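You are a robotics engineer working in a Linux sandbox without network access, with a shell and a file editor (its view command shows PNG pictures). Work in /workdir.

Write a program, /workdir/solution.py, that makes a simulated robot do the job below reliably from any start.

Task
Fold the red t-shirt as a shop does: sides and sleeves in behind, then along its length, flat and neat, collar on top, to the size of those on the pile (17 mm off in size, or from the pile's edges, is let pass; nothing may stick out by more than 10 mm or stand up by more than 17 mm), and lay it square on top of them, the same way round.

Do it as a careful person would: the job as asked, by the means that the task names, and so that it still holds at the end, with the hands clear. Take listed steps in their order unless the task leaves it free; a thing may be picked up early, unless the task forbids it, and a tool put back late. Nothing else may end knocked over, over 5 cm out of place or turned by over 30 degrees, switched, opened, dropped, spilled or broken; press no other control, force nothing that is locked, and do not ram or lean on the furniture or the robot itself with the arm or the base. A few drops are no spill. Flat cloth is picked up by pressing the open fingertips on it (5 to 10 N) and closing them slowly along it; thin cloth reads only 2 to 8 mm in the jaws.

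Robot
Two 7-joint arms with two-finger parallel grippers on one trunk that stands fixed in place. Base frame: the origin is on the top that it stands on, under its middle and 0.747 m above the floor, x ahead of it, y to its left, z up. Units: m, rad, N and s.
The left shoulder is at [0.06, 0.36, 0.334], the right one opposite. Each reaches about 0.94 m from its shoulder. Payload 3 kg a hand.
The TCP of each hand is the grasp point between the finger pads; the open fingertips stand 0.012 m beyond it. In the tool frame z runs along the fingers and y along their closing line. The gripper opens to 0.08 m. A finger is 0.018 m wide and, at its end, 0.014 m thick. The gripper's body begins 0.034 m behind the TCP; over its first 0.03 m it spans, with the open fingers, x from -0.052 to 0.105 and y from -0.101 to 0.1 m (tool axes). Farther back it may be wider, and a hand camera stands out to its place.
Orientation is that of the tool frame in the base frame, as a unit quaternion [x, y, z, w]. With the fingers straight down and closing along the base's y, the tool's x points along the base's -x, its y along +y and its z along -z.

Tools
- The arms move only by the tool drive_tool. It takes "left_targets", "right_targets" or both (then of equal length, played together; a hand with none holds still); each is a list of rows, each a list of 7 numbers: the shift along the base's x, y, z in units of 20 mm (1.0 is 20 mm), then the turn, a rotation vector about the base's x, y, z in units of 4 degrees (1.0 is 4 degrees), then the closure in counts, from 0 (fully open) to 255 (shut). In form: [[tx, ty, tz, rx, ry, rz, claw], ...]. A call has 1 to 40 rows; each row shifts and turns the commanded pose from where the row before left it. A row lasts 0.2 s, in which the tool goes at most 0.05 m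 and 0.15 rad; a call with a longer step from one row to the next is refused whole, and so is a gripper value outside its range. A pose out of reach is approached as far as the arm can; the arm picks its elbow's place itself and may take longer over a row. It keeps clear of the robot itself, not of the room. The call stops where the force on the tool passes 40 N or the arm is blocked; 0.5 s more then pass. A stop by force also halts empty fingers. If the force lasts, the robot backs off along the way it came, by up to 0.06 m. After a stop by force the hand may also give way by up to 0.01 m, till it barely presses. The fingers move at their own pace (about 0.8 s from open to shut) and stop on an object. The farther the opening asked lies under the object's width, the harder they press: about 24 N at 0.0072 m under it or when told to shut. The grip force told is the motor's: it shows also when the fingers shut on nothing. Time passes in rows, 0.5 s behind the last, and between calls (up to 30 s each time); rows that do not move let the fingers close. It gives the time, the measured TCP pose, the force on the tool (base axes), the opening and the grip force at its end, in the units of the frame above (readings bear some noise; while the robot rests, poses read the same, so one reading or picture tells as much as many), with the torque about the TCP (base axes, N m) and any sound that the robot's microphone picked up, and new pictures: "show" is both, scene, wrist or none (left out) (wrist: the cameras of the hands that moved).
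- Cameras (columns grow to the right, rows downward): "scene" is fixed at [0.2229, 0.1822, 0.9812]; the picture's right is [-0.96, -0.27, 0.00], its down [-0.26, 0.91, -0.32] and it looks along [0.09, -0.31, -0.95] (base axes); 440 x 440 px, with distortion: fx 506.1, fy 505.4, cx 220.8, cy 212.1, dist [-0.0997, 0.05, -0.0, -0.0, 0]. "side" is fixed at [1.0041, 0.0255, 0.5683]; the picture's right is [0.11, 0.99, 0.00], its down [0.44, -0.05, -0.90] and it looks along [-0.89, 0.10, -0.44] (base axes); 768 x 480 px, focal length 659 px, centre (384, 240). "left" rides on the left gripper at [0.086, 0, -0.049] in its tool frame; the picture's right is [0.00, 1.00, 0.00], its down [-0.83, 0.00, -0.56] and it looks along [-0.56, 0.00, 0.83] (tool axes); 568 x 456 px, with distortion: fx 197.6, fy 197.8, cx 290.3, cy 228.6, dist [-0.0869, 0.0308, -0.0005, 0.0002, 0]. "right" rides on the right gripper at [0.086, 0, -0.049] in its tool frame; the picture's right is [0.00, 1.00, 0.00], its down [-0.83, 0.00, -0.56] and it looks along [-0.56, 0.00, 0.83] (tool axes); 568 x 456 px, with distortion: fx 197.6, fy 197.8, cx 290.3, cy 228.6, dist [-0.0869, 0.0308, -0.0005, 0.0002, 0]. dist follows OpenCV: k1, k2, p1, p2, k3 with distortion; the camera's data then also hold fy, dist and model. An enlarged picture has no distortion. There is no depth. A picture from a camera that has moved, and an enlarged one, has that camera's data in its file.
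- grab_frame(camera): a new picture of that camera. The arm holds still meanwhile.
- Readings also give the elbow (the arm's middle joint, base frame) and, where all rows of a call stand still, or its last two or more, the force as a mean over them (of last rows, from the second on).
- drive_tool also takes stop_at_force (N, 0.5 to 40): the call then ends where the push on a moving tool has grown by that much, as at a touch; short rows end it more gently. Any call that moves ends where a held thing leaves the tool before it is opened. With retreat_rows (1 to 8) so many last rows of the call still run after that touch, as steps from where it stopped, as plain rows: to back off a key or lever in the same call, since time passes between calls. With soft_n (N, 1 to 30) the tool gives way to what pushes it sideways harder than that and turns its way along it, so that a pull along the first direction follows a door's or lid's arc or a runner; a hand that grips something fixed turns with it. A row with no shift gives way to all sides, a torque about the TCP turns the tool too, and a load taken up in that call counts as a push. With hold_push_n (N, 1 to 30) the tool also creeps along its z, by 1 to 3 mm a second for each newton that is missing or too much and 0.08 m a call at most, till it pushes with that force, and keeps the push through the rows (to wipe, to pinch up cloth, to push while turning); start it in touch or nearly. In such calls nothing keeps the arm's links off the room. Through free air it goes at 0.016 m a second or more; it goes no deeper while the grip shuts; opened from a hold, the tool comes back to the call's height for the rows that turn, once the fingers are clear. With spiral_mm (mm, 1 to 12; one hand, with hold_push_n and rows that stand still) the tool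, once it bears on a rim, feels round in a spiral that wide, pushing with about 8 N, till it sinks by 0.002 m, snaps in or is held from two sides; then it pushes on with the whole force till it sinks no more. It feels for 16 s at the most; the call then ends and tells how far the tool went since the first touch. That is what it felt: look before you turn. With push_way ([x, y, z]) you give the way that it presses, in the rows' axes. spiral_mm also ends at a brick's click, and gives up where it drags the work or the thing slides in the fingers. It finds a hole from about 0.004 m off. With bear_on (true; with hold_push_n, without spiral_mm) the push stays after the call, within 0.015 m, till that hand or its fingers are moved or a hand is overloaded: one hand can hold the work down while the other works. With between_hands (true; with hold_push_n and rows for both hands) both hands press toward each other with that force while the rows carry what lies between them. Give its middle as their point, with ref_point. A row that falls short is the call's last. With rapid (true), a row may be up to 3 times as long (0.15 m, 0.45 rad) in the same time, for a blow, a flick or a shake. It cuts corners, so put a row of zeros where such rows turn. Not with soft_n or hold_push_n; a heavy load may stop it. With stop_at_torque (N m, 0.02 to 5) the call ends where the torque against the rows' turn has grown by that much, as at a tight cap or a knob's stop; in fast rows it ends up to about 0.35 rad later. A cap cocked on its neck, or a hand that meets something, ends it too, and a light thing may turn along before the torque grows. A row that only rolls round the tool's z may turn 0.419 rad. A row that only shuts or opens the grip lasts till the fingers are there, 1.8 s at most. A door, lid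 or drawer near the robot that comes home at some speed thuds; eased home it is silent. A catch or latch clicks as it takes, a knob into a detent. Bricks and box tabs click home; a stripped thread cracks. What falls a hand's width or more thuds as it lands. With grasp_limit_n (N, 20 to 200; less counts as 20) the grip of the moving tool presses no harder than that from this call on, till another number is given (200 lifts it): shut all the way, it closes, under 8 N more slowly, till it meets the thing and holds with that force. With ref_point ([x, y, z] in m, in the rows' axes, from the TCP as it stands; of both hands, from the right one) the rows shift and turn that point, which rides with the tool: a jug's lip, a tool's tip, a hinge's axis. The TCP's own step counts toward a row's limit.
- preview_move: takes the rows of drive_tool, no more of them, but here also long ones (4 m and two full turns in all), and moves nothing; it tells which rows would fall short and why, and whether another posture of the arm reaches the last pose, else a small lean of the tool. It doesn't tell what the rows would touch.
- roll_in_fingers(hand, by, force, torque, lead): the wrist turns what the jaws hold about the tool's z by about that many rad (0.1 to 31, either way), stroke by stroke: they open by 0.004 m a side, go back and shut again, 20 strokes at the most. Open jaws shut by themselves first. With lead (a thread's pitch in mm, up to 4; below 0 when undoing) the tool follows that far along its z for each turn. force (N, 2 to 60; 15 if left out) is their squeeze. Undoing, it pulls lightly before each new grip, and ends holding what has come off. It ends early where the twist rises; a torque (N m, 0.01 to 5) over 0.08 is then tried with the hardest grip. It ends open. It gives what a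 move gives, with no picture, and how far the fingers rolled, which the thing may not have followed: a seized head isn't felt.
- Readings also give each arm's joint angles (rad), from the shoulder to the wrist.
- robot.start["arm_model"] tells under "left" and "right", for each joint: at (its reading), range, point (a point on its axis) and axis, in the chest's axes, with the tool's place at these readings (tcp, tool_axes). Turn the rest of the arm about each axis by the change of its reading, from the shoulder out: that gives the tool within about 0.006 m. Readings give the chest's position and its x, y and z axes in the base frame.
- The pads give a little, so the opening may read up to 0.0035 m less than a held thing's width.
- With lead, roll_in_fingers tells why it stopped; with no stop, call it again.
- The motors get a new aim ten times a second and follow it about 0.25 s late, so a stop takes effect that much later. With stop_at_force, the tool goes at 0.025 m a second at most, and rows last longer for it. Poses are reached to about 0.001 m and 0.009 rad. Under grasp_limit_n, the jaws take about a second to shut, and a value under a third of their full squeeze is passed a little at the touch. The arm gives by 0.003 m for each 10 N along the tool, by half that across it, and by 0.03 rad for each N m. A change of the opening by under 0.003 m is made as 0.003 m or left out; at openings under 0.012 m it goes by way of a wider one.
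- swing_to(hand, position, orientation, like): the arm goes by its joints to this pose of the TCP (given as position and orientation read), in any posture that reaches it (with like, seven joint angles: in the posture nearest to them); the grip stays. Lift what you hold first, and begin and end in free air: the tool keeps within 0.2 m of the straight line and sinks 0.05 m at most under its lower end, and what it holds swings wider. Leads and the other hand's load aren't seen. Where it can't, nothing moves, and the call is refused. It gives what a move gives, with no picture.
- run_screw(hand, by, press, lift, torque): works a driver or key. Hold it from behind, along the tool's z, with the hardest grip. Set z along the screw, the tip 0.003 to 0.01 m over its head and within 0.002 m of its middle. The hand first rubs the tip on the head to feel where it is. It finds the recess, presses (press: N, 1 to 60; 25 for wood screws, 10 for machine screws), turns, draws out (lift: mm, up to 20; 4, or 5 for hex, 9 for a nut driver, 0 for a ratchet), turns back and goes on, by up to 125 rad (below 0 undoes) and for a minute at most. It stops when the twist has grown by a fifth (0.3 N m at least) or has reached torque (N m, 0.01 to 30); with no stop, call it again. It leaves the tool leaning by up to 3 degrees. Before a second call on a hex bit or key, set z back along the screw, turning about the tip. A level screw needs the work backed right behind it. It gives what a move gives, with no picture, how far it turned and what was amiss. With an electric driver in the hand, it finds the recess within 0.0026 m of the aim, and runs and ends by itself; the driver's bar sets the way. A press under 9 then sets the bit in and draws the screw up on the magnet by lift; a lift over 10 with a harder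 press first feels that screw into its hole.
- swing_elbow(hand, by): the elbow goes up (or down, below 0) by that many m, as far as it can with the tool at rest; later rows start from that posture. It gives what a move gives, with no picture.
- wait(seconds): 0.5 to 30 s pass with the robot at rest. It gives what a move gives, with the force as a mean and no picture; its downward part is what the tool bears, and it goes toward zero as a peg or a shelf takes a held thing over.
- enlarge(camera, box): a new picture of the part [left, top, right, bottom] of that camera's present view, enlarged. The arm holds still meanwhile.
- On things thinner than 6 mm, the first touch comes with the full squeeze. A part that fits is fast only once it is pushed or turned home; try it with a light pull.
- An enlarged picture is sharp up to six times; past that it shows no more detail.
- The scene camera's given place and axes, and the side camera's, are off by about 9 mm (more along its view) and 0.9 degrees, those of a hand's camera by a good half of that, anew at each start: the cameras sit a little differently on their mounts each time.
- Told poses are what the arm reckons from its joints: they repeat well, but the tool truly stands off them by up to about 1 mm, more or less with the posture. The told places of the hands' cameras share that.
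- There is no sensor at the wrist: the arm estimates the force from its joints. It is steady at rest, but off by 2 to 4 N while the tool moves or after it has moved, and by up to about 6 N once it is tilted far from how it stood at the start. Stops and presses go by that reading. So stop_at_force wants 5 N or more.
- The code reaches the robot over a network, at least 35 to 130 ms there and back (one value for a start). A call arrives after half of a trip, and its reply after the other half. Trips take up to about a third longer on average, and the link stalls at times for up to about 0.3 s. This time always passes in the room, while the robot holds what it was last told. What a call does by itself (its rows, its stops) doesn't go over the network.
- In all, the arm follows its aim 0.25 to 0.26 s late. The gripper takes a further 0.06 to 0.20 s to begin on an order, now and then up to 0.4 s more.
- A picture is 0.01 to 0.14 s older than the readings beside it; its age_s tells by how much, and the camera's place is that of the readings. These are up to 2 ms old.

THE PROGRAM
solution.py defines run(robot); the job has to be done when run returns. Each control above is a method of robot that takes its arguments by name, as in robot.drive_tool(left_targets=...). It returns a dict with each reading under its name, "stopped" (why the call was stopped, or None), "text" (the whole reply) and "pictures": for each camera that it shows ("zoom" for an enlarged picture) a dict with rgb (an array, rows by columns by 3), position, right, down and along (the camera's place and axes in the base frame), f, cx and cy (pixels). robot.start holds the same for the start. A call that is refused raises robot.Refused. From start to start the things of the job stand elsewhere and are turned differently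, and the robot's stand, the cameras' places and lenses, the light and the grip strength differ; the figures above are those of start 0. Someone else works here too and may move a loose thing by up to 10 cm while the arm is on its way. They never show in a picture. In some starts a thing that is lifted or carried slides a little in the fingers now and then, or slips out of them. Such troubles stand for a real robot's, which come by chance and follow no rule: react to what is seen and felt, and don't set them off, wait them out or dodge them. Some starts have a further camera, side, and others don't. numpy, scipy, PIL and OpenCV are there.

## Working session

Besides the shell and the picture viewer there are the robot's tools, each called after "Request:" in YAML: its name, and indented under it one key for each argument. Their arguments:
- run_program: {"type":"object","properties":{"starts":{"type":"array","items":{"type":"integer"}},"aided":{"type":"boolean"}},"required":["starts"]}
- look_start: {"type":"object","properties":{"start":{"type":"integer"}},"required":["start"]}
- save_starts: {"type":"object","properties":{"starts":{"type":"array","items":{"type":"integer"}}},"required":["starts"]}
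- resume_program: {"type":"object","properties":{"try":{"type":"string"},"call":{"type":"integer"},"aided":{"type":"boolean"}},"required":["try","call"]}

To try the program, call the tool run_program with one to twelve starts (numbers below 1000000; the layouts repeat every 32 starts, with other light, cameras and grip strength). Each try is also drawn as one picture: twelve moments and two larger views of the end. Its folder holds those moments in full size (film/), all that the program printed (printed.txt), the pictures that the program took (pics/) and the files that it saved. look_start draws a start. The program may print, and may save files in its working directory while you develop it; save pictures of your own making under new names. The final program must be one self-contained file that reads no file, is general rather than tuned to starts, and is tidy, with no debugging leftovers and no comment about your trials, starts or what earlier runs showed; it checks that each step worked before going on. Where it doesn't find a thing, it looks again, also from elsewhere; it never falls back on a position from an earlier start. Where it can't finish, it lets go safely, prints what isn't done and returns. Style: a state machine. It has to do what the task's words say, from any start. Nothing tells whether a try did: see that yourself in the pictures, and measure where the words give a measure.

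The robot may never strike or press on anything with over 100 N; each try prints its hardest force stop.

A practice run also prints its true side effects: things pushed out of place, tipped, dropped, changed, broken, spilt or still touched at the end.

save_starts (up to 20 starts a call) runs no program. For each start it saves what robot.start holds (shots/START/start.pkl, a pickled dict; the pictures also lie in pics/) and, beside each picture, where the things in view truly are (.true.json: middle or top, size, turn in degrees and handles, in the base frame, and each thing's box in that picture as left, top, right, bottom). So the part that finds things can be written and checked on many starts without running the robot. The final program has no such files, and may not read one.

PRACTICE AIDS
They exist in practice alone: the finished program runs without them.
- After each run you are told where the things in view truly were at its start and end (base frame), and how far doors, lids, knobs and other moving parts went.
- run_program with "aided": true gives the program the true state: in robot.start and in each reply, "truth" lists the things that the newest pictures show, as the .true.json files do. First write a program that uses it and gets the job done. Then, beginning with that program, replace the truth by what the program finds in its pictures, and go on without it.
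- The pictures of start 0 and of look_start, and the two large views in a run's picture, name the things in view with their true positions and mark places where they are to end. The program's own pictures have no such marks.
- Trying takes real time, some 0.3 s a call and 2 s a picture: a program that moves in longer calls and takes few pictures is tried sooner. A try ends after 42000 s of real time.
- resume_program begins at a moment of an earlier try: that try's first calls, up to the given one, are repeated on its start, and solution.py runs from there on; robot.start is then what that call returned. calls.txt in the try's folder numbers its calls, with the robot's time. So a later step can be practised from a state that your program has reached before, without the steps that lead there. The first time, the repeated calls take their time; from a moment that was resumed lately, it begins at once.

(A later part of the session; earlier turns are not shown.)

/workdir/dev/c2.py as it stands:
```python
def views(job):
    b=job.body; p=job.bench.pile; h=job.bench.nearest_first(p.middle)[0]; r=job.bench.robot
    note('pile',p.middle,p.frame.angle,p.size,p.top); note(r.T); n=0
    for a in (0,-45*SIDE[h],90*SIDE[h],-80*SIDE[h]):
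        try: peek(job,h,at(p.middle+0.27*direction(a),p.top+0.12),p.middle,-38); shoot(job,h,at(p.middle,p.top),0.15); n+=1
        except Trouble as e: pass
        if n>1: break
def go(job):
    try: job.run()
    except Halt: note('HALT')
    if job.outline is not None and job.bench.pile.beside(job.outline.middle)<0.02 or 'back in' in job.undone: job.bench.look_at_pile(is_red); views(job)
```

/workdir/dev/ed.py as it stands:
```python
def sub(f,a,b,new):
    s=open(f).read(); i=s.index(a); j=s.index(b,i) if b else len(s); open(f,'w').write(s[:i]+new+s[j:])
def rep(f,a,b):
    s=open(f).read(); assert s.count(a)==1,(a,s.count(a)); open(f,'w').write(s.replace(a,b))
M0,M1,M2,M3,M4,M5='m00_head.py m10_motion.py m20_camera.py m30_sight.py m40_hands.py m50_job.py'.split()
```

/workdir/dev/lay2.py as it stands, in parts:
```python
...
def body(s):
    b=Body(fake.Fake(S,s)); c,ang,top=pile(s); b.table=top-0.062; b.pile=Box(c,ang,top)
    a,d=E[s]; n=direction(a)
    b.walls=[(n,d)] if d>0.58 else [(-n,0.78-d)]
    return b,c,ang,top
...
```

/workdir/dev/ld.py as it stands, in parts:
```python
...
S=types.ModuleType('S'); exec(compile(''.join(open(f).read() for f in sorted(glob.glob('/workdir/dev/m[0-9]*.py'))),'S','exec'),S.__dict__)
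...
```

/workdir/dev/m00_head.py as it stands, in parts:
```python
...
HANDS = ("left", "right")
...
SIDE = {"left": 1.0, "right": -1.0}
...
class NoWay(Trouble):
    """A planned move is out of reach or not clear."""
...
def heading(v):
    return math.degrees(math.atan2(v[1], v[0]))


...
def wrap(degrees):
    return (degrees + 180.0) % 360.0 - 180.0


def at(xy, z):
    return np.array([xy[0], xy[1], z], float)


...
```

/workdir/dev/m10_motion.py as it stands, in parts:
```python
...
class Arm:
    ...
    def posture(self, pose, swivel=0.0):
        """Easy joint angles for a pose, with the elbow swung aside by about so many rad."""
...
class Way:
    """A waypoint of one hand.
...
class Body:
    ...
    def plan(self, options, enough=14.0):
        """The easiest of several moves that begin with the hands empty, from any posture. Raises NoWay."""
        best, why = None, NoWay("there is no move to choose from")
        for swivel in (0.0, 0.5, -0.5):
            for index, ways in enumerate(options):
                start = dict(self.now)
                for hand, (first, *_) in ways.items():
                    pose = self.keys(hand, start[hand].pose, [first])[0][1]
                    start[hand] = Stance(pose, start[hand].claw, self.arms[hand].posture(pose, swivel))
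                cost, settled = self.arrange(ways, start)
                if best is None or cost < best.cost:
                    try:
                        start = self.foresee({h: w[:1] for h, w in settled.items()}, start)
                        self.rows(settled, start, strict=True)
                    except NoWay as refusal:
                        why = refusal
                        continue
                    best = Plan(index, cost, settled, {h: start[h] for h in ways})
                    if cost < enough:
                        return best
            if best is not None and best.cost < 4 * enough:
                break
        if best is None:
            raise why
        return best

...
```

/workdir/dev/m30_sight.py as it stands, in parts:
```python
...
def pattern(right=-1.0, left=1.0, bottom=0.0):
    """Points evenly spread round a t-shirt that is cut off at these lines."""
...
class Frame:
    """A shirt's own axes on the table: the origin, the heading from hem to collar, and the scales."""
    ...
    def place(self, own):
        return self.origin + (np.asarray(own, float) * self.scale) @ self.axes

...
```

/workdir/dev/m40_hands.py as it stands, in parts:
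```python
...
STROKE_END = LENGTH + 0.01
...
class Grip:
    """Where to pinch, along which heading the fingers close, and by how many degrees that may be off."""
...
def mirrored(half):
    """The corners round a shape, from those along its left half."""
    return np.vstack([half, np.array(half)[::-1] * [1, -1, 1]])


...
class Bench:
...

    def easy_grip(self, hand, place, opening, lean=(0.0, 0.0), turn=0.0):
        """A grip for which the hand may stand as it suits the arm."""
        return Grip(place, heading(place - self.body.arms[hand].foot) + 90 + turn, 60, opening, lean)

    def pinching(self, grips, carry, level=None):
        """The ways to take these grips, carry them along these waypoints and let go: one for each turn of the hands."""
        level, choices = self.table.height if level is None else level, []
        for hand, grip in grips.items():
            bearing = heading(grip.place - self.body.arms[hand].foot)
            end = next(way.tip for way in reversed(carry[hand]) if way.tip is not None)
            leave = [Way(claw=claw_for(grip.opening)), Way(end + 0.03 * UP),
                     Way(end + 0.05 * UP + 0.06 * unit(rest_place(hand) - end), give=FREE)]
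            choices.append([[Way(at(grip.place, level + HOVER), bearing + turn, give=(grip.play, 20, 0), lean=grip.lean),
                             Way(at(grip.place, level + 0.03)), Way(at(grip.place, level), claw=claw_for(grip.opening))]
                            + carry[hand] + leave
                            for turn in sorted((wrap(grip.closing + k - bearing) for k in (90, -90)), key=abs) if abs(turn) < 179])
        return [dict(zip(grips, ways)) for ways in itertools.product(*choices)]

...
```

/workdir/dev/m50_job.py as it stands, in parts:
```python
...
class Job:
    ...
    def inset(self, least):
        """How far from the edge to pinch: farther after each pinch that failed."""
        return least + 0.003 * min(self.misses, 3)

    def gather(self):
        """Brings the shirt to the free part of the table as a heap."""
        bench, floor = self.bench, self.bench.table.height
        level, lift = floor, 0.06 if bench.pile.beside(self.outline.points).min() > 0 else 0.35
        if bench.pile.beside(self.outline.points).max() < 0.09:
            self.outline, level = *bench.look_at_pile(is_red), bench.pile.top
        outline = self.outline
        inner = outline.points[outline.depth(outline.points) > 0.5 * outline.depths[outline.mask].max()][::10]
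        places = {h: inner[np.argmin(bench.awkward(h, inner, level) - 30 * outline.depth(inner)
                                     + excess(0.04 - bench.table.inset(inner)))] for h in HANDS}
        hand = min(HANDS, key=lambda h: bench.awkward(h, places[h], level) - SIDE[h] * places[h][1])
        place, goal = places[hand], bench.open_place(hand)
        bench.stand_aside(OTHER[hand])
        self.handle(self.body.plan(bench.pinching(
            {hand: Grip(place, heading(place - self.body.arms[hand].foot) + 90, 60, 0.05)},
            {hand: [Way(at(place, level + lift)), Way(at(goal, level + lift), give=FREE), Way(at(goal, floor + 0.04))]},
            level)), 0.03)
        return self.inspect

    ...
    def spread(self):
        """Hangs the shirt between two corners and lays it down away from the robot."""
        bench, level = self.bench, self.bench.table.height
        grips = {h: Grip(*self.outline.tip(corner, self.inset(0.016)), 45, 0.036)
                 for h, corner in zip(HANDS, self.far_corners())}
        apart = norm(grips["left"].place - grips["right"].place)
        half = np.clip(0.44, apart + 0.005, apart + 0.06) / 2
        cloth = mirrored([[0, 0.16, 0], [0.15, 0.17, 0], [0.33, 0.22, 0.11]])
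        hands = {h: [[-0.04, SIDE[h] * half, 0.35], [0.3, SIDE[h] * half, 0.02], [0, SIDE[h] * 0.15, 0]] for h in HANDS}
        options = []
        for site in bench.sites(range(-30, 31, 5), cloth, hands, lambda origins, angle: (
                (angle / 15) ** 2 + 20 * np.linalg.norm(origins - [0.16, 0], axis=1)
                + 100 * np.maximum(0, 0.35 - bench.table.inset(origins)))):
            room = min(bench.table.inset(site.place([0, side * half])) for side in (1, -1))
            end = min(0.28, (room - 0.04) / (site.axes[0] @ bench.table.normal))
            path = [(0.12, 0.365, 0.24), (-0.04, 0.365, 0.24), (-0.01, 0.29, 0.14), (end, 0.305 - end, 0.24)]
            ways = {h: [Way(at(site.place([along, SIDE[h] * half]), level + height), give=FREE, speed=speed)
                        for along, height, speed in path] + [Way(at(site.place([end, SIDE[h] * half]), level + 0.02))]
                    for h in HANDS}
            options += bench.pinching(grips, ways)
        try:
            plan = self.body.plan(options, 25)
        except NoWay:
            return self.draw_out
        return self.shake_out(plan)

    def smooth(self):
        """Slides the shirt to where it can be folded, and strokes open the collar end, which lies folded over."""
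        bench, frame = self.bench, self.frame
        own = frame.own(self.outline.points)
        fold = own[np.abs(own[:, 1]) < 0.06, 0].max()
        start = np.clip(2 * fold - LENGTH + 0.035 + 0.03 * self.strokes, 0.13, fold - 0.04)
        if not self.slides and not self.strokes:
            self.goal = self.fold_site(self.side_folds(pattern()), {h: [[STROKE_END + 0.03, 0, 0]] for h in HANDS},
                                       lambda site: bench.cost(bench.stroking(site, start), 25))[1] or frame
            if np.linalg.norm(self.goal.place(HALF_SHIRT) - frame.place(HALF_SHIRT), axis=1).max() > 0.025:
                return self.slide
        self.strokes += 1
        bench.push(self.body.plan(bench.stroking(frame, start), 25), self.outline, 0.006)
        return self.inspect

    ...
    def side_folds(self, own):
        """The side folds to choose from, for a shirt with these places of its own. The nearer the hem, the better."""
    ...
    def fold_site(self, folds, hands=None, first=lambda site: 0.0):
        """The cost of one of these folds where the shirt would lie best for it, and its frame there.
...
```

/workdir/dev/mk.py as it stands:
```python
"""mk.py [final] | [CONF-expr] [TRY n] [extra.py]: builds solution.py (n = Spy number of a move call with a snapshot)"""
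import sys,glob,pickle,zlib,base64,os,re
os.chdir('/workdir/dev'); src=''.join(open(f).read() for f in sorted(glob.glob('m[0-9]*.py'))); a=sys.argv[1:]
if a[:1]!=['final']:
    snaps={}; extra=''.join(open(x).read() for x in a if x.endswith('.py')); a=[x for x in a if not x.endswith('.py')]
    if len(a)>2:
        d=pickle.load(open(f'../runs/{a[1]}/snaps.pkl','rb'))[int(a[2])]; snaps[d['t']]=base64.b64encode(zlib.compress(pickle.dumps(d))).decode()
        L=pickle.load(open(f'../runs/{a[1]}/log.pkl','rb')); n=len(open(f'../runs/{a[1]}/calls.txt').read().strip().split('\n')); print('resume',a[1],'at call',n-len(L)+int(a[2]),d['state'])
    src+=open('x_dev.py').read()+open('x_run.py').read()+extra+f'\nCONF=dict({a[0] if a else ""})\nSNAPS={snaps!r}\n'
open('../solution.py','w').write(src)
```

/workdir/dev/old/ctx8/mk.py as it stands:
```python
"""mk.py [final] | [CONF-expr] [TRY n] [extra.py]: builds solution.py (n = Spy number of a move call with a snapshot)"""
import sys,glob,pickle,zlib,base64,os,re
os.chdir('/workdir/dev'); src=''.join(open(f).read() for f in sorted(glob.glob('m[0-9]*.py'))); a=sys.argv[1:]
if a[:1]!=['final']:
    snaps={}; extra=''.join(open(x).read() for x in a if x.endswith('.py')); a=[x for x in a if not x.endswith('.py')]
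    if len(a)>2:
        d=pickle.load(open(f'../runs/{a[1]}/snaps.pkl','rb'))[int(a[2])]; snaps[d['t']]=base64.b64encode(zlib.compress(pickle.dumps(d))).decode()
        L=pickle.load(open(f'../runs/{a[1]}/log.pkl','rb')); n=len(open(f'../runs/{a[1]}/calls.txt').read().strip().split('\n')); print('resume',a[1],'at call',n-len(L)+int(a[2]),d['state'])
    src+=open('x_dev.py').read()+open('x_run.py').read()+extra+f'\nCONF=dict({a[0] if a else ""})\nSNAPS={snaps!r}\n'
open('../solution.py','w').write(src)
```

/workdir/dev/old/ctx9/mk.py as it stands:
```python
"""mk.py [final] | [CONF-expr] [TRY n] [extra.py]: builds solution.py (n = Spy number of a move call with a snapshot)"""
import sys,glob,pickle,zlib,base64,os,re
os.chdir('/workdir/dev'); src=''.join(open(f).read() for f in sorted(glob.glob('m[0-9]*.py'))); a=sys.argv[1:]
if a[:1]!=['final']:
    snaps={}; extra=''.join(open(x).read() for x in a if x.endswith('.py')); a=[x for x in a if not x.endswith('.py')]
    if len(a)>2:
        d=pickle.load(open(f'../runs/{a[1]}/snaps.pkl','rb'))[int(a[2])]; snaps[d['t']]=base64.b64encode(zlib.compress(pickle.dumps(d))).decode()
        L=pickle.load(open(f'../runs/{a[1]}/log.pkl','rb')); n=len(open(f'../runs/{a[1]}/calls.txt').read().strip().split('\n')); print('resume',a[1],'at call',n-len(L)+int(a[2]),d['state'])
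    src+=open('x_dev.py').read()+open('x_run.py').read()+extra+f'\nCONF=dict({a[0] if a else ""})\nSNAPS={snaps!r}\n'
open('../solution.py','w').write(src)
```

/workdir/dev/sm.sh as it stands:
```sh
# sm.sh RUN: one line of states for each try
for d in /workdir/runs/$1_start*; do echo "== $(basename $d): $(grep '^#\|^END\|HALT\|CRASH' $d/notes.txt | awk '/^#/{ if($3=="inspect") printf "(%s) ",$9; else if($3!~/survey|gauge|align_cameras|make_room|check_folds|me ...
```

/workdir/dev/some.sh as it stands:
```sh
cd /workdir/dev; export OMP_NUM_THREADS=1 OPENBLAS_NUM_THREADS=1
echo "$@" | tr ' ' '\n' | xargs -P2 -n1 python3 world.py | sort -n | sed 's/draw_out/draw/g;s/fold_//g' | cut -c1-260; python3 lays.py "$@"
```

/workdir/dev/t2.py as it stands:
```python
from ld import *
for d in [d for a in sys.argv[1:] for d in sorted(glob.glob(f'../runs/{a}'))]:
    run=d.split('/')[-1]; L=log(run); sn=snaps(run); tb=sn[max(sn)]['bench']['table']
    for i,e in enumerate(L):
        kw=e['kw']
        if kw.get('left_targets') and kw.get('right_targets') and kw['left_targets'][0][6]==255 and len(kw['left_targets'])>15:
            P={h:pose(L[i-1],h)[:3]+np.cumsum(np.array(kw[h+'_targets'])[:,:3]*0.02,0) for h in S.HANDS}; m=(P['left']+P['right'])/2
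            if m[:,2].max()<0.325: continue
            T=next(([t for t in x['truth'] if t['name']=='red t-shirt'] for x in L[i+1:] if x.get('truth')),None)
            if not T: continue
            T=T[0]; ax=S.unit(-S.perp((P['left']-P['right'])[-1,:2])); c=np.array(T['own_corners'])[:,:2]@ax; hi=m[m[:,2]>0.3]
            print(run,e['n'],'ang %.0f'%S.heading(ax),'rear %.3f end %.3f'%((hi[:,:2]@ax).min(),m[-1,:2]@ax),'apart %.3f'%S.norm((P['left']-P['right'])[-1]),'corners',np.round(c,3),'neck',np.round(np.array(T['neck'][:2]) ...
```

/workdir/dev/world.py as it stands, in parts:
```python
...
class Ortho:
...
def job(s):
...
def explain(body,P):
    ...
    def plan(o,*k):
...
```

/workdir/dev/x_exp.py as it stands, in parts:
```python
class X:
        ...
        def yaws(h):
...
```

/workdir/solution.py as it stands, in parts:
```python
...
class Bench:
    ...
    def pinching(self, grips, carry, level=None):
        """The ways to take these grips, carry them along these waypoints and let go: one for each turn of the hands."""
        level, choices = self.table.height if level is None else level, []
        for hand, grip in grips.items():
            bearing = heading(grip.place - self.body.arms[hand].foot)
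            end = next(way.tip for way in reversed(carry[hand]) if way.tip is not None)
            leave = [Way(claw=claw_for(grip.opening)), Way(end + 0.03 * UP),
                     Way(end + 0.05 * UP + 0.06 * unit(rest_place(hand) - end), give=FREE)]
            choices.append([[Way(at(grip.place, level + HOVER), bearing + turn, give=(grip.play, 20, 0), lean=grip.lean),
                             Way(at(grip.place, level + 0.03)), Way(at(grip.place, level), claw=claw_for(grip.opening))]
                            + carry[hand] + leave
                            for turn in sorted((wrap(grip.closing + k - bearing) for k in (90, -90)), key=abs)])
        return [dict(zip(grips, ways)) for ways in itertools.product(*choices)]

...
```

View /workdir/v/a.png

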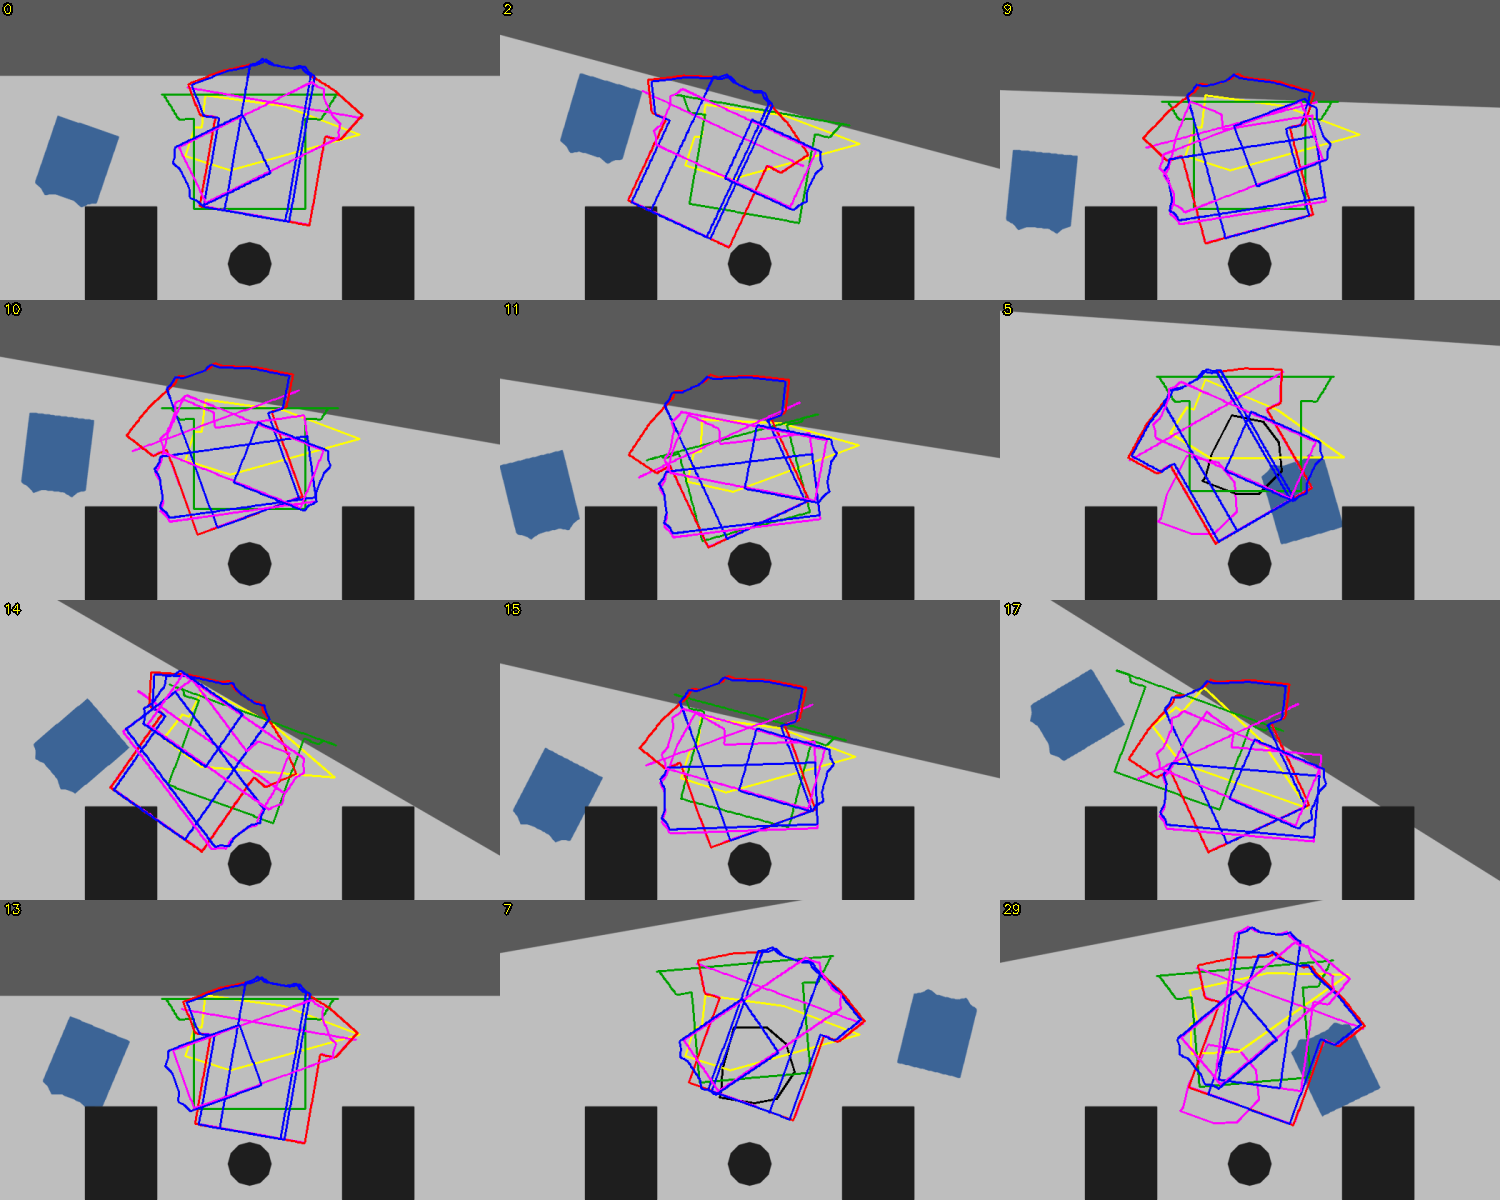

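```bash
cd /workdir/dev; cat > e_.py <<'E'
from ed import *
rep(M4,", key=abs) if abs(turn) < 179])",", key=abs)])")
rep(M4,"def easy_grip(self, hand, place, opening, lean=(0.0, 0.0), turn=0.0):","def easy_grip(self, hand, place, opening, lean=(0.0, 0.0)):")
rep(M4,"foot) + 90 + turn, 60, opening, lean)","foot) + 90, 60, opening, lean)")
rep(M5,"Grip(place, heading(place - self.body.arms[hand].foot) + 90, 60, 0.05)","bench.easy_grip(hand, place, 0.05)")
rep(M5,"hands = {h: [[-0.04, SIDE[h] * half, 0.35], [0.3, SIDE[h] * half, 0.02], [0, SIDE[h] * 0.15, 0]] for h in HANDS}",
"hands = {h: [[-0.04, SIDE[h] * half, 0.3], [0.28, SIDE[h] * half, 0.02], [0, SIDE[h] * 0.15, 0]] for h in HANDS}")
rep(M5,"cloth = mirrored([[0, 0.16, 0], [0.15, 0.17, 0], [0.33, 0.22, 0.11]])","cloth = mirrored([[0, 0.16, 0], [0.15, 0.17, 0], [0.3, 0.22, 0.11]])")
rep(M5,"0.35 - bench.table.inset(origins)))):","0.33 - bench.table.inset(origins))), 5):")
E
python3 e_.py; U=fold_side sh some.sh 11 14 15 17 2 5; python3 mk.py "go=go,most=dict(make_room=1,inspect=13,recover=4)" c2.py
```

```text
2 draw 6 spread 6 smooth 9 23 slide (-15) 1 1 smooth 23 side
5 2 room[0.38, -0.43] draw gather 0 draw 1 spread 9 smooth 3 3 slide (30) 1 1 smooth 2 side
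11 draw 1 spread 64/5s smooth 6 40 2 16/3s slide (10) 1 1 smooth 16/3s side
14 draw 2 spread 20 smooth 14 x 2 x 38 37 2 43 2 x 4 x 69/2s 27 25 x 2 x 7 x slide (-20) 3 3 smooth x !!! not enough room for the other arm near [0.09 0.16 0.08] plan plan plan foresee rows
15 draw 2 spread 26/5s smooth 7 40 3 25 slide (35) 4 4 smooth 14 side
17 draw 4 spread 70/5s smooth 184/3s x x 34 54 1 4 19 slide (45) 12 12 smooth 19 side
```

```bash
cd /workdir/dev; python3 - <<'E'
from ed import *
rep(M5,"""            self.goal = self.fold_site(self.side_folds(pattern()), {h: [[STROKE_END + 0.03, 0, 0]] for h in HANDS},
""","""            hands = {h: [[0.06, 0, 0], [STROKE_END + 0.03, 0, 0]] for h in HANDS}
            self.goal = self.fold_site(self.side_folds(pattern()), hands,
""")
E
U=fold_side sh some.sh 14 2; cat > t3.py <<'E'
from world import *
j=job(int(sys.argv[1])); b=j.bench; print(j.body.walls)
for o,a in(((0.16,0),0),((0.14,0),0),((0.15,0),-10),((0.15,0.03),-10),((0.17,0.05),-10)):
    site=S.Frame(o,a); half=.22; end=0.22
    path = [(0.12, 0.365, 0.24), (-0.04, 0.365, 0.24), (-0.01, 0.29, 0.14), (end, 0.305 - end, 0.24)]
    ways={h:[S.Way(S.at(site.place([x,S.SIDE[h]*half]),z),give=S.FREE) for x,z,_ in path]+[S.Way(S.at(site.place([end,S.SIDE[h]*half]),0.02))] for h in S.HANDS}
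    for yaws in((90,-90),(135,-90),(45,-90)):
      try:
        P=j.body.plan(b.pinching({'left':S.Grip((0.27,0.25),yaws[0],45),'right':S.Grip((0.28,-0.2),yaws[1],45)},ways),25); print(o,a,yaws,round(P.cost),[[round(x) for x in(w[2].yaw,w[4].yaw,w[4].pitch,w[4].roll)] for w in P.ways.values()])
        if P.cost>40 and yaws[0]==90: explain(j.body,P)
      except S.NoWay as e: print(o,a,yaws,e)
E
python3 t3.py 11 | cut -c1-260
```

```text
2 draw 6 spread 6 smooth 18 15 slide (-25) 1 1 smooth 16 side
14 draw 2 spread 20 smooth 3 99/3s 1 40/2s 2 x 61 24 2 13 slide (15) 1 1 smooth 13 side
[(array([ 0.98768834, -0.15643447]), np.float64(0.7540000000000001)), (array([-0.98768834,  0.15643447]), np.float64(0.2771382323663304))]
(0.16, 0) 0 (90, -90) 4 [[-8, 0, 27, -42], [11, 1, 19, 33]]
(0.16, 0) 0 (135, -90) 37 [[-7, 41, 26, -35], [13, 6, 20, 36]]
(0.16, 0) 0 (45, -90) 3 [[-37, -32, 44, -14], [10, 0, 20, 33]]
(0.14, 0) 0 (90, -90) 4 [[-11, 3, 28, -45], [9, -15, 17, 37]]
(0.14, 0) 0 (135, -90) 39 [[-8, 36, 30, -35], [11, -9, 18, 40]]
(0.14, 0) 0 (45, -90) 3 [[-34, -32, 46, -19], [12, -1, 18, 35]]
(0.15, 0) -10 (90, -90) 4 [[-8, -6, 28, -34], [13, -6, 16, 38]]
(0.15, 0) -10 (135, -90) 36 [[-7, 39, 25, -32], [12, -8, 17, 42]]
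(0.15, 0) -10 (45, -90) 3 [[-33, -33, 40, -7], [15, -4, 12, 36]]
(0.15, 0.03) -10 (90, -90) 4 [[-9, -6, 36, -34], [15, 2, 9, 33]]
(0.15, 0.03) -10 (135, -90) 36 [[-6, 46, 28, -35], [10, -10, 11, 35]]
(0.15, 0.03) -10 (45, -90) 3 [[-36, -33, 45, -4], [14, 1, 9, 33]]
(0.17, 0.05) -10 (90, -90) 4 [[-6, -8, 38, -25], [12, 8, 8, 30]]
(0.17, 0.05) -10 (135, -90) 36 [[-8, 43, 29, -37], [5, -30, 11, 32]]
(0.17, 0.05) -10 (45, -90) 3 [[-38, -35, 43, 5], [11, 6, 9, 30]]
```

```bash
cd /workdir/dev; sed -i 's/for o,a in(.*/for o,a in(((0.14,0),0),((0.12,0),0),((0.10,0),0),((0.08,0),0),((0.12,0.0),-10),((0.10,0.0),-10),((0.12,0.02),-25)):/; s/^      try:$/      for h,y in zip(S.HANDS,yaws): ways[h][0].spin=S.wrap(a+90*S.SIDE[h]-y)\n      try:/' t3.py; python3 t3.py 11 | cut -c1-200
```

```text
[(array([ 0.98768834, -0.15643447]), np.float64(0.7540000000000001)), (array([-0.98768834,  0.15643447]), np.float64(0.2771382323663304))]
(0.14, 0) 0 (90, -90) 4 [[-11, 3, 28, -45], [9, -15, 17, 37]]
(0.14, 0) 0 (135, -90) 37 [[-7, 18, 43, -28], [11, -1, 18, 37]]
(0.14, 0) 0 (45, -90) 4 [[-34, 10, 26, -45], [11, -10, 17, 38]]
(0.12, 0) 0 (90, -90) 5 [[-13, -5, 28, -50], [6, -25, 22, 43]]
(0.12, 0) 0 (135, -90) 39 [[-8, 21, 44, -28], [13, -7, 15, 41]]
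(0.12, 0) 0 (45, -90) 4 [[-32, 9, 25, -48], [6, -23, 22, 43]]
(0.1, 0) 0 (90, -90) 8 [[-14, -7, 33, -47], [7, -40, 14, 55]]
(0.1, 0) 0 (135, -90) 41 [[-7, 13, 47, -34], [15, -12, 14, 52]]
(0.1, 0) 0 (45, -90) 6 [[-29, 1, 26, -49], [5, -33, 23, 54]]
(0.08, 0) 0 (90, -90) 13 [[-17, -43, 32, -31], [7, -38, 13, 63]]
(0.08, 0) 0 (135, -90) 46 [[-7, 5, 47, -36], [14, -41, 3, 62]]
(0.08, 0) 0 (45, -90) 11 [[-26, -18, 28, -38], [8, -46, 9, 63]]
(0.12, 0.0) -10 (90, -90) 5 [[-9, -11, 33, -38], [17, -1, 9, 37]]
(0.12, 0.0) -10 (135, -90) 39 [[-7, 14, 44, -23], [18, -29, 1, 55]]
(0.12, 0.0) -10 (45, -90) 5 [[-35, 2, 32, -38], [16, -1, 12, 39]]
(0.1, 0.0) -10 (90, -90) 7 [[-10, -8, 33, -42], [21, 4, 8, 34]]
(0.1, 0.0) -10 (135, -90) 41 [[-7, 17, 45, -24], [17, -29, 2, 58]]
(0.1, 0.0) -10 (45, -90) 6 [[-33, 1, 31, -42], [21, 9, 8, 33]]
(0.12, 0.02) -25 (90, -90) 9 [[-15, -32, 37, -13], [21, -22, 7, 27]]
(0.12, 0.02) -25 (135, -90) 55 [[-194, -187, -46, 4], [19, -44, 12, 33]]
(0.12, 0.02) -25 (45, -90) 8 [[-38, -19, 35, -13], [22, -26, 7, 29]]
```

```bash
cd /workdir/dev; python3 - <<'E'
from ed import *
rep(M5,"[[-0.04, SIDE[h] * half, 0.3], [0.28","[[-0.04, SIDE[h] * half, 0.33], [0.28")
rep(M5,"""                    for h in HANDS}
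            options += bench.pinching(grips, ways)
""","""                    for h in HANDS}
            for hand, (first, *_) in ways.items():
                first.spin = wrap(site.angle + 90 * SIDE[hand] - grips[hand].closing)
            options += bench.pinching(grips, ways)
""")
rep(M5,"0.33 - bench.table.inset(origins))), 5):","0.33 - bench.table.inset(origins)))):")
rep(M5,"+ 100 * np.maximum(0, 0.33","+ 200 * np.maximum(0, 0.33")
rep(M1,"""                if best is None or cost < best.cost:
""","""                if best is None or cost < 0.8 * best.cost:
""")
rep(M1,'''"""The easiest of several moves that begin with the hands empty, from any posture. Raises NoWay."""''','''"""Chooses among moves that begin with the hands empty: a later one only where it is much easier. Raises NoWay."""''')
E
U=fold_side sh some.sh 11 14 15 17; python3 mk.py "go=go,most=dict(make_room=1,inspect=13,recover=4)" c2.py
```

```text
11 draw 1 spread 26/8s smooth 3 21/3s slide (10) 1 1 smooth 21/3s side
14 draw 2 spread 21 smooth 3 97/3s 1 38/2s 2 x 61 23 2 x 2 13 slide (15) 0 0 smooth 13 side
15 draw 2 spread 30/4s smooth 3 53 3 x 61 12 2 30 slide (30) 2 2 smooth 23 side
17 draw 4 spread 65/3s smooth 46 14 4 22 slide (50) 1 1 smooth 22 side
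```

Request:
run_program:
  starts: [128,130,133,137,139,143]
  aided: true

```text
start 128: the program ran to its end; ended at 378 s after 247 calls; force stops 0; side effects: none; picture: runs/064_start128/film.png
truly, at the start (base frame, m): red t-shirt middle [0.292, 0.045, 0.014], its own corners (two of the hem, then the upper outer ends) [[0.328, 0.087, -0.004], [0.291, 0.038, -0.006], [0.236, 0.087, -0.006], [0.38, -0.041, -0.006]], the middle of its top edge [0.265, -0.006, -0.005], 22% lying open; folded blue t-shirt middle [0.279, 0.497, 0.045], turned 71.0 degrees; folded yellow t-shirt middle [0.271, 0.503, 0.023], turned 72.0 degrees; folded green t-shirt middle [0.275, 0.494, 0.003], turned 70.0 degrees
truly, at the end (base frame, m): red t-shirt middle [0.416, 0.023, 0.0], its own corners (two of the hem, then the upper outer ends) [[0.195, -0.104, -0.006], [0.246, 0.191, -0.006], [0.496, 0.202, 0.026], [0.486, -0.222, 0.008]], the middle of its top edge [0.427, 0.025, -0.001], 68% lying open; folded blue t-shirt middle [0.279, 0.497, 0.045], turned 71.0 degrees; folded green t-shirt middle [0.275, 0.494, 0.003], turned 70.0 degrees; folded yellow t-shirt middle [0.271, 0.503, 0.023], turned 72.0 degrees

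start 130: the program ran to its end; ended at 333 s after 224 calls; force stops 0; side effects: red tee on the floor; picture: runs/064_start130/film.png
truly, at the start (base frame, m): red t-shirt middle [0.213, -0.05, 0.017], its own corners (two of the hem, then the upper outer ends) [[0.266, -0.033, -0.002], [0.208, -0.056, -0.003], [0.188, 0.015, -0.004], [0.244, -0.17, -0.004]], the middle of its top edge [0.164, -0.08, -0.003], 22% lying open; folded blue t-shirt middle [0.4, 0.418, 0.047], turned 72.0 degrees; folded yellow t-shirt middle [0.391, 0.425, 0.026], turned 73.0 degrees; folded green t-shirt middle [0.396, 0.419, 0.005], turned 70.0 degrees
truly, at the end (base frame, m): red t-shirt middle [0.465, 0.026, -0.73], its own corners (two of the hem, then the upper outer ends) [[0.524, -0.181, -0.73], [0.499, 0.069, -0.701], [0.527, 0.259, -0.744], [0.469, -0.125, -0.744]], the middle of its top edge [0.435, 0.07, -0.743], 36% lying open
inspect: the red t-shirt is not in sight
Not done: the t-shirt is not folded.

start 133: the program ran to its end; ended at 399 s after 279 calls; force stops 0; side effects: tee pile was pushed out of place; picture: runs/064_start133/film.png
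truly, at the start (base frame, m): red t-shirt middle [0.187, 0.141, 0.017], its own corners (two of the hem, then the upper outer ends) [[0.14, 0.112, -0.002], [0.19, 0.147, -0.003], [0.227, 0.084, -0.004], [0.129, 0.25, -0.003]], the middle of its top edge [0.228, 0.182, -0.003], 22% lying open; folded blue t-shirt middle [0.189, -0.14, 0.047], turned -74.0 degrees; folded yellow t-shirt middle [0.199, -0.142, 0.026], turned -73.0 degrees; folded green t-shirt middle [0.193, -0.136, 0.005], turned -76.0 degrees
truly, at the end (base frame, m): red t-shirt middle [0.466, -0.008, 0.003], its own corners (two of the hem, then the upper outer ends) [[0.298, -0.177, -0.003], [0.261, 0.128, 0.001], [0.526, 0.219, 0.002], [0.502, -0.221, 0.011]], the middle of its top edge [0.465, -0.019, 0.002], 66% lying open; folded blue t-shirt middle [0.39, -0.423, 0.047], turned -75.0 degrees; folded yellow t-shirt middle [0.4, -0.425, 0.026], turned -73.0 degrees; folded green t-shirt middle [0.393, -0.419, 0.005], turned -76.0 degrees

start 137: the program ran to its end; ended at 272 s after 206 calls; force stops 1, the hardest at 60 N; side effects: red tee on the floor; picture: runs/064_start137/film.png
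truly, at the start (base frame, m): red t-shirt middle [0.252, 0.116, 0.019], its own corners (two of the hem, then the upper outer ends) [[0.302, 0.139, 0.0], [0.248, 0.11, -0.001], [0.219, 0.178, -0.002], [0.296, 0.001, -0.001]], the middle of its top edge [0.206, 0.081, -0.001], 22% lying open; folded blue t-shirt middle [0.193, 0.572, 0.049], turned 83.0 degrees; folded yellow t-shirt middle [0.183, 0.578, 0.028], turned 84.0 degrees; folded green t-shirt middle [0.189, 0.574, 0.007], turned 82.0 degrees
truly, at the end (base frame, m): red t-shirt middle [0.501, -0.181, -0.722], its own corners (two of the hem, then the upper outer ends) [[0.541, -0.067, -0.727], [0.525, -0.007, -0.739], [0.422, -0.264, -0.742], [0.587, -0.139, -0.741]], the middle of its top edge [0.493, -0.212, -0.718], 27% lying open
slide: a move was stopped: stopped in row 5 (right hand): the force on the tool passed its limit at 60 N (the readings are from after the stop); the commanded pose is now the measured one
inspect: the red t-shirt is not in sight
Not done: the t-shirt is not folded.

start 139: the program ran to its end; ended at 391 s after 246 calls; force stops 2, the hardest at 56 N; side effects: none; picture: runs/064_start139/film.png
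truly, at the start (base frame, m): red t-shirt middle [0.235, 0.182, 0.018], its own corners (two of the hem, then the upper outer ends) [[0.289, 0.194, 0.0], [0.23, 0.177, -0.002], [0.215, 0.249, -0.002], [0.254, 0.06, -0.002]], the middle of its top edge [0.183, 0.157, -0.002], 22% lying open; folded blue t-shirt middle [0.192, 0.569, 0.049], turned 102.0 degrees; folded yellow t-shirt middle [0.182, 0.572, 0.027], turned 104.0 degrees; folded green t-shirt middle [0.189, 0.566, 0.007], turned 101.0 degrees
truly, at the end (base frame, m): red t-shirt middle [0.274, 0.028, 0.007], its own corners (two of the hem, then the upper outer ends) [[0.358, -0.192, 0.005], [0.239, -0.074, 0.002], [0.132, 0.165, 0.001], [0.196, -0.102, -0.002]], the middle of its top edge [0.205, 0.152, -0.002], 39% lying open
spread: a move was stopped: stopped in row 5 (right hand): the force on the tool passed its limit at 47 N (the readings are from after the stop); the commanded pose is now the measured one
spread: a move was stopped: stopped in row 5 (right hand): the force on the tool passed its limit at 56 N (the readings are from after the stop); the commanded pose is now the measured one

start 143: the program ran to its end; ended at 389 s after 257 calls; force stops 1, the hardest at 57 N; side effects: none; picture: runs/064_start143/film.png
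truly, at the start (base frame, m): red t-shirt middle [0.171, 0.152, 0.015], its own corners (two of the hem, then the upper outer ends) [[0.225, 0.164, -0.004], [0.166, 0.147, -0.006], [0.152, 0.22, -0.006], [0.19, 0.031, -0.006]], the middle of its top edge [0.119, 0.128, -0.005], 22% lying open; folded blue t-shirt middle [0.189, 0.534, 0.045], turned 63.0 degrees; folded yellow t-shirt middle [0.183, 0.545, 0.024], turned 64.0 degrees; folded green t-shirt middle [0.186, 0.536, 0.003], turned 61.0 degrees
truly, at the end (base frame, m): red t-shirt middle [0.307, 0.04, -0.001], its own corners (two of the hem, then the upper outer ends) [[0.195, -0.153, -0.006], [0.084, 0.143, -0.005], [0.349, 0.267, 0.001], [0.406, -0.11, -0.084]], the middle of its top edge [0.288, 0.031, 0.012], 59% lying open; folded blue t-shirt middle [0.189, 0.534, 0.045], turned 63.0 degrees; folded green t-shirt middle [0.186, 0.536, 0.003], turned 61.0 degrees; folded yellow t-shirt middle [0.183, 0.545, 0.024], turned 64.0 degrees
smooth: not enough room for the other arm near [0.18 0.02 0.01]
spread: a move was stopped: stopped in row 5 (right hand): the force on the tool passed its limit at 57 N (the readings are from after the stop); the commanded pose is now the measured one
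```

```bash
cd /workdir/dev; sh sm.sh 064 | cut -c1-420; python3 t2.py '064_*' | cut -c5-; python3 ov.py 6 064_start128:3,4,5,6,7,8,9,10,11,12,13,14 064_start133:5,6,7,8,9,10,11,12,13,14,15,16
```

```text
== 064_start128: (0.22) draw:34 (0.48) spread:51 (0.73) spread:69 (0.74) smooth:87 slide:87 (0.73) smooth:100 (0.86) smooth:116 (0.85) spread:132 (0.61) spread:149 (0.7) smooth:168 slide:168 (0.7) smooth:181 (0.84) smooth:197 (0.83) spread:213 (0.58) spread:230 (0.68) HALT END t 377.5 w 1803 
== 064_start130: (0.22) draw:34 (0.47) spread:51 (0.76) spread:68 (0.71) smooth:86 slide:86 (0.71) smooth:99 (0.72) smooth:115 (0.72) spread:132 (0.47) spread:148 (0.57) smooth:166 slide:166 (0.58) smooth:181 (0.64) smooth:196 (0.36) give_up:221 END t 332.9 w 1656 
      1 PRINT inspect: the red t-shirt is not in sight
      1 PRINT Not done: the t-shirt is not folded.
== 064_start133: (0.22) draw:59 gather:59 (0.23) draw:79 (0.41) spread:97 (0.72) smooth:114 slide:114 (0.72) smooth:127 (0.83) smooth:143 (0.88) spread:158 (0.55) spread:179 (0.64) smooth:197 slide:197 (0.65) smooth:212 (0.6) spread:229 draw:229 (0.46) spread:246 (0.56) spread:263 (0.66) HALT END t 399.3 w 1936 
== 064_start137: (0.22) draw:34 (0.43) spread:50 (0.67) smooth:68 slide:68 recover:80 (0.68) smooth:84 slide:84 (0.68) smooth:97 (0.76) smooth:113 (0.78) spread:128 (0.53) spread:146 (0.58) smooth:165 slide:165 (0.59) smooth:178 (0.27) give_up:203 END t 272.0 w 1373 
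      1 PRINT slide: a move was stopped: stopped in row 5 (right hand): the force on the tool passed its limit at 60 N (the readings are from after the stop);
      1 PRINT inspect: the red t-shirt is not in sight
      1 PRINT Not done: the t-shirt is not folded.
== 064_start139: (0.22) draw:34 (0.46) spread:50 (0.65) spread:67 (0.67) smooth:85 slide:85 (0.68) smooth:99 (0.72) smooth:115 (0.72) spread:131 recover:145 (0.72) spread:149 recover:163 (0.71) spread:167 (0.49) spread:183 (0.35) spread:201 (0.33) smooth:219 slide:219 (0.36) smooth:232 (0.39) HALT END t 390.7 w 1869 
      1 PRINT spread: a move was stopped: stopped in row 5 (right hand): the force on the tool passed its limit at 47 N (the readings are from after the stop)
      1 PRINT spread: a move was stopped: stopped in row 5 (right hand): the force on the tool passed its limit at 56 N (the readings are from after the stop)
== 064_start143: (0.22) draw:34 (0.45) spread:51 (0.71) smooth:68 slide:68 (0.68) smooth:83 recover:89 (0.68) smooth:96 (0.69) spread:113 recover:127 (0.69) spread:131 (0.5) spread:148 draw:148 gather:148 (0.34) spread:172 (0.53) spread:190 (0.49) spread:208 (0.38) spread:226 (0.58) smooth:244 slide:244 (0.59) HALT END t 389.4 w 2010 
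      1 PRINT smooth: not enough room for the other arm near [0.18 0.02 0.01]
      1 PRINT spread: a move was stopped: stopped in row 5 (right hand): the force on the tool passed its limit at 57 N (the readings are from after the stop)
start128 67 ang -0 rear 0.175 end 0.491 apart 0.472 corners [0.332 0.492 0.193 0.5  ] neck 0.272 0.001 far 0.540
start128 85 ang 5 rear 0.172 end 0.477 apart 0.463 corners [0.175 0.177 0.473 0.478] neck 0.393 0.006 far 0.540
start128 147 ang -0 rear 0.178 end 0.492 apart 0.479 corners [0.294 0.499 0.213 0.492] neck 0.315 0.001 far 0.540
start128 165 ang 0 rear 0.177 end 0.493 apart 0.445 corners [0.225 0.214 0.483 0.501] neck 0.432 0.006 far 0.540
start128 228 ang -0 rear 0.176 end 0.492 apart 0.457 corners [0.496 0.296 0.476 0.221] neck 0.325 0.001 far 0.540
start128 246 ang 0 rear 0.174 end 0.492 apart 0.442 corners [0.195 0.246 0.497 0.486] neck 0.427 0.006 far 0.540
start130 66 ang -15 rear 0.089 end 0.391 apart 0.483 corners [0.281 0.408 0.111 0.413] neck 0.188 0.002 far 0.436
start130 84 ang -14 rear 0.093 end 0.393 apart 0.458 corners [0.101 0.103 0.384 0.392] neck 0.299 0.006 far 0.436
start130 146 ang -14 rear 0.090 end 0.391 apart 0.433 corners [0.225 0.403 0.165 0.37 ] neck 0.328 0.002 far 0.436
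start130 164 ang -15 rear 0.092 end 0.393 apart 0.438 corners [0.241 0.16  0.375 0.406] neck 0.378 0.006 far 0.436
start133 112 ang -1 rear 0.210 end 0.528 apart 0.451 corners [0.275 0.247 0.513 0.534] neck 0.466 0.005 far 0.668
start133 174 ang -6 rear 0.231 end 0.548 apart 0.464 corners [0.511 0.371 0.539 0.292] neck 0.385 0.001 far 0.668
start133 194 ang -0 rear 0.214 end 0.529 apart 0.440 corners [0.249 0.294 0.519 0.517] neck 0.454 0.005 far 0.668
start133 261 ang 0 rear 0.212 end 0.528 apart 0.475 corners [0.339 0.541 0.311 0.525] neck 0.368 0.001 far 0.668
start133 278 ang 0 rear 0.214 end 0.531 apart 0.439 corners [0.298 0.261 0.526 0.502] neck 0.465 0.006 far 0.668
start137 66 ang -15 rear 0.090 end 0.369 apart 0.438 corners [0.111 0.176 0.379 0.373] neck 0.304 0.006 far 0.460
start137 144 ang -14 rear 0.089 end 0.367 apart 0.449 corners [0.183 0.402 0.145 0.361] neck 0.258 0.001 far 0.460
start137 162 ang -15 rear 0.091 end 0.368 apart 0.437 corners [0.197 0.165 0.373 0.37 ] neck 0.374 0.006 far 0.460
start139 65 ang -15 rear 0.090 end 0.343 apart 0.438 corners [0.211 0.364 0.114 0.36 ] neck 0.171 0.001 far 0.408
start139 83 ang -15 rear 0.093 end 0.344 apart 0.446 corners [0.109 0.106 0.336 0.338] neck 0.301 0.006 far 0.408
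start139 181 ang -14 rear 0.092 end 0.343 apart 0.438 corners [0.339 0.224 0.306 0.144] neck 0.25 0.002 far 0.408
start139 199 ang -15 rear 0.076 end 0.344 apart 0.419 corners [0.345 0.316 0.172 0.255] neck 0.368 0.001 far 0.408
start139 217 ang -14 rear 0.088 end 0.342 apart 0.438 corners [0.333 0.304 0.304 0.25 ] neck 0.349 0.001 far 0.408
start143 66 ang -15 rear 0.087 end 0.356 apart 0.458 corners [0.116 0.141 0.414 0.362] neck 0.315 0.006 far 0.408
start143 146 ang -15 rear 0.091 end 0.360 apart 0.446 corners [0.368 0.199 0.329 0.126] neck 0.277 0.002 far 0.408
start143 188 ang -15 rear 0.092 end 0.359 apart 0.438 corners [0.374 0.213 0.336 0.164] neck 0.242 0.002 far 0.408
start143 206 ang -14 rear 0.094 end 0.363 apart 0.428 corners [0.136 0.222 0.341 0.326] neck 0.34 0.023 far 0.408
start143 224 ang -15 rear 0.088 end 0.358 apart 0.425 corners [0.251 0.364 0.186 0.348] neck 0.372 0.001 far 0.408
start143 242 ang -15 rear 0.079 end 0.361 apart 0.393 corners [0.188 0.106 0.365 0.413] neck 0.301 0.015 far 0.408
```

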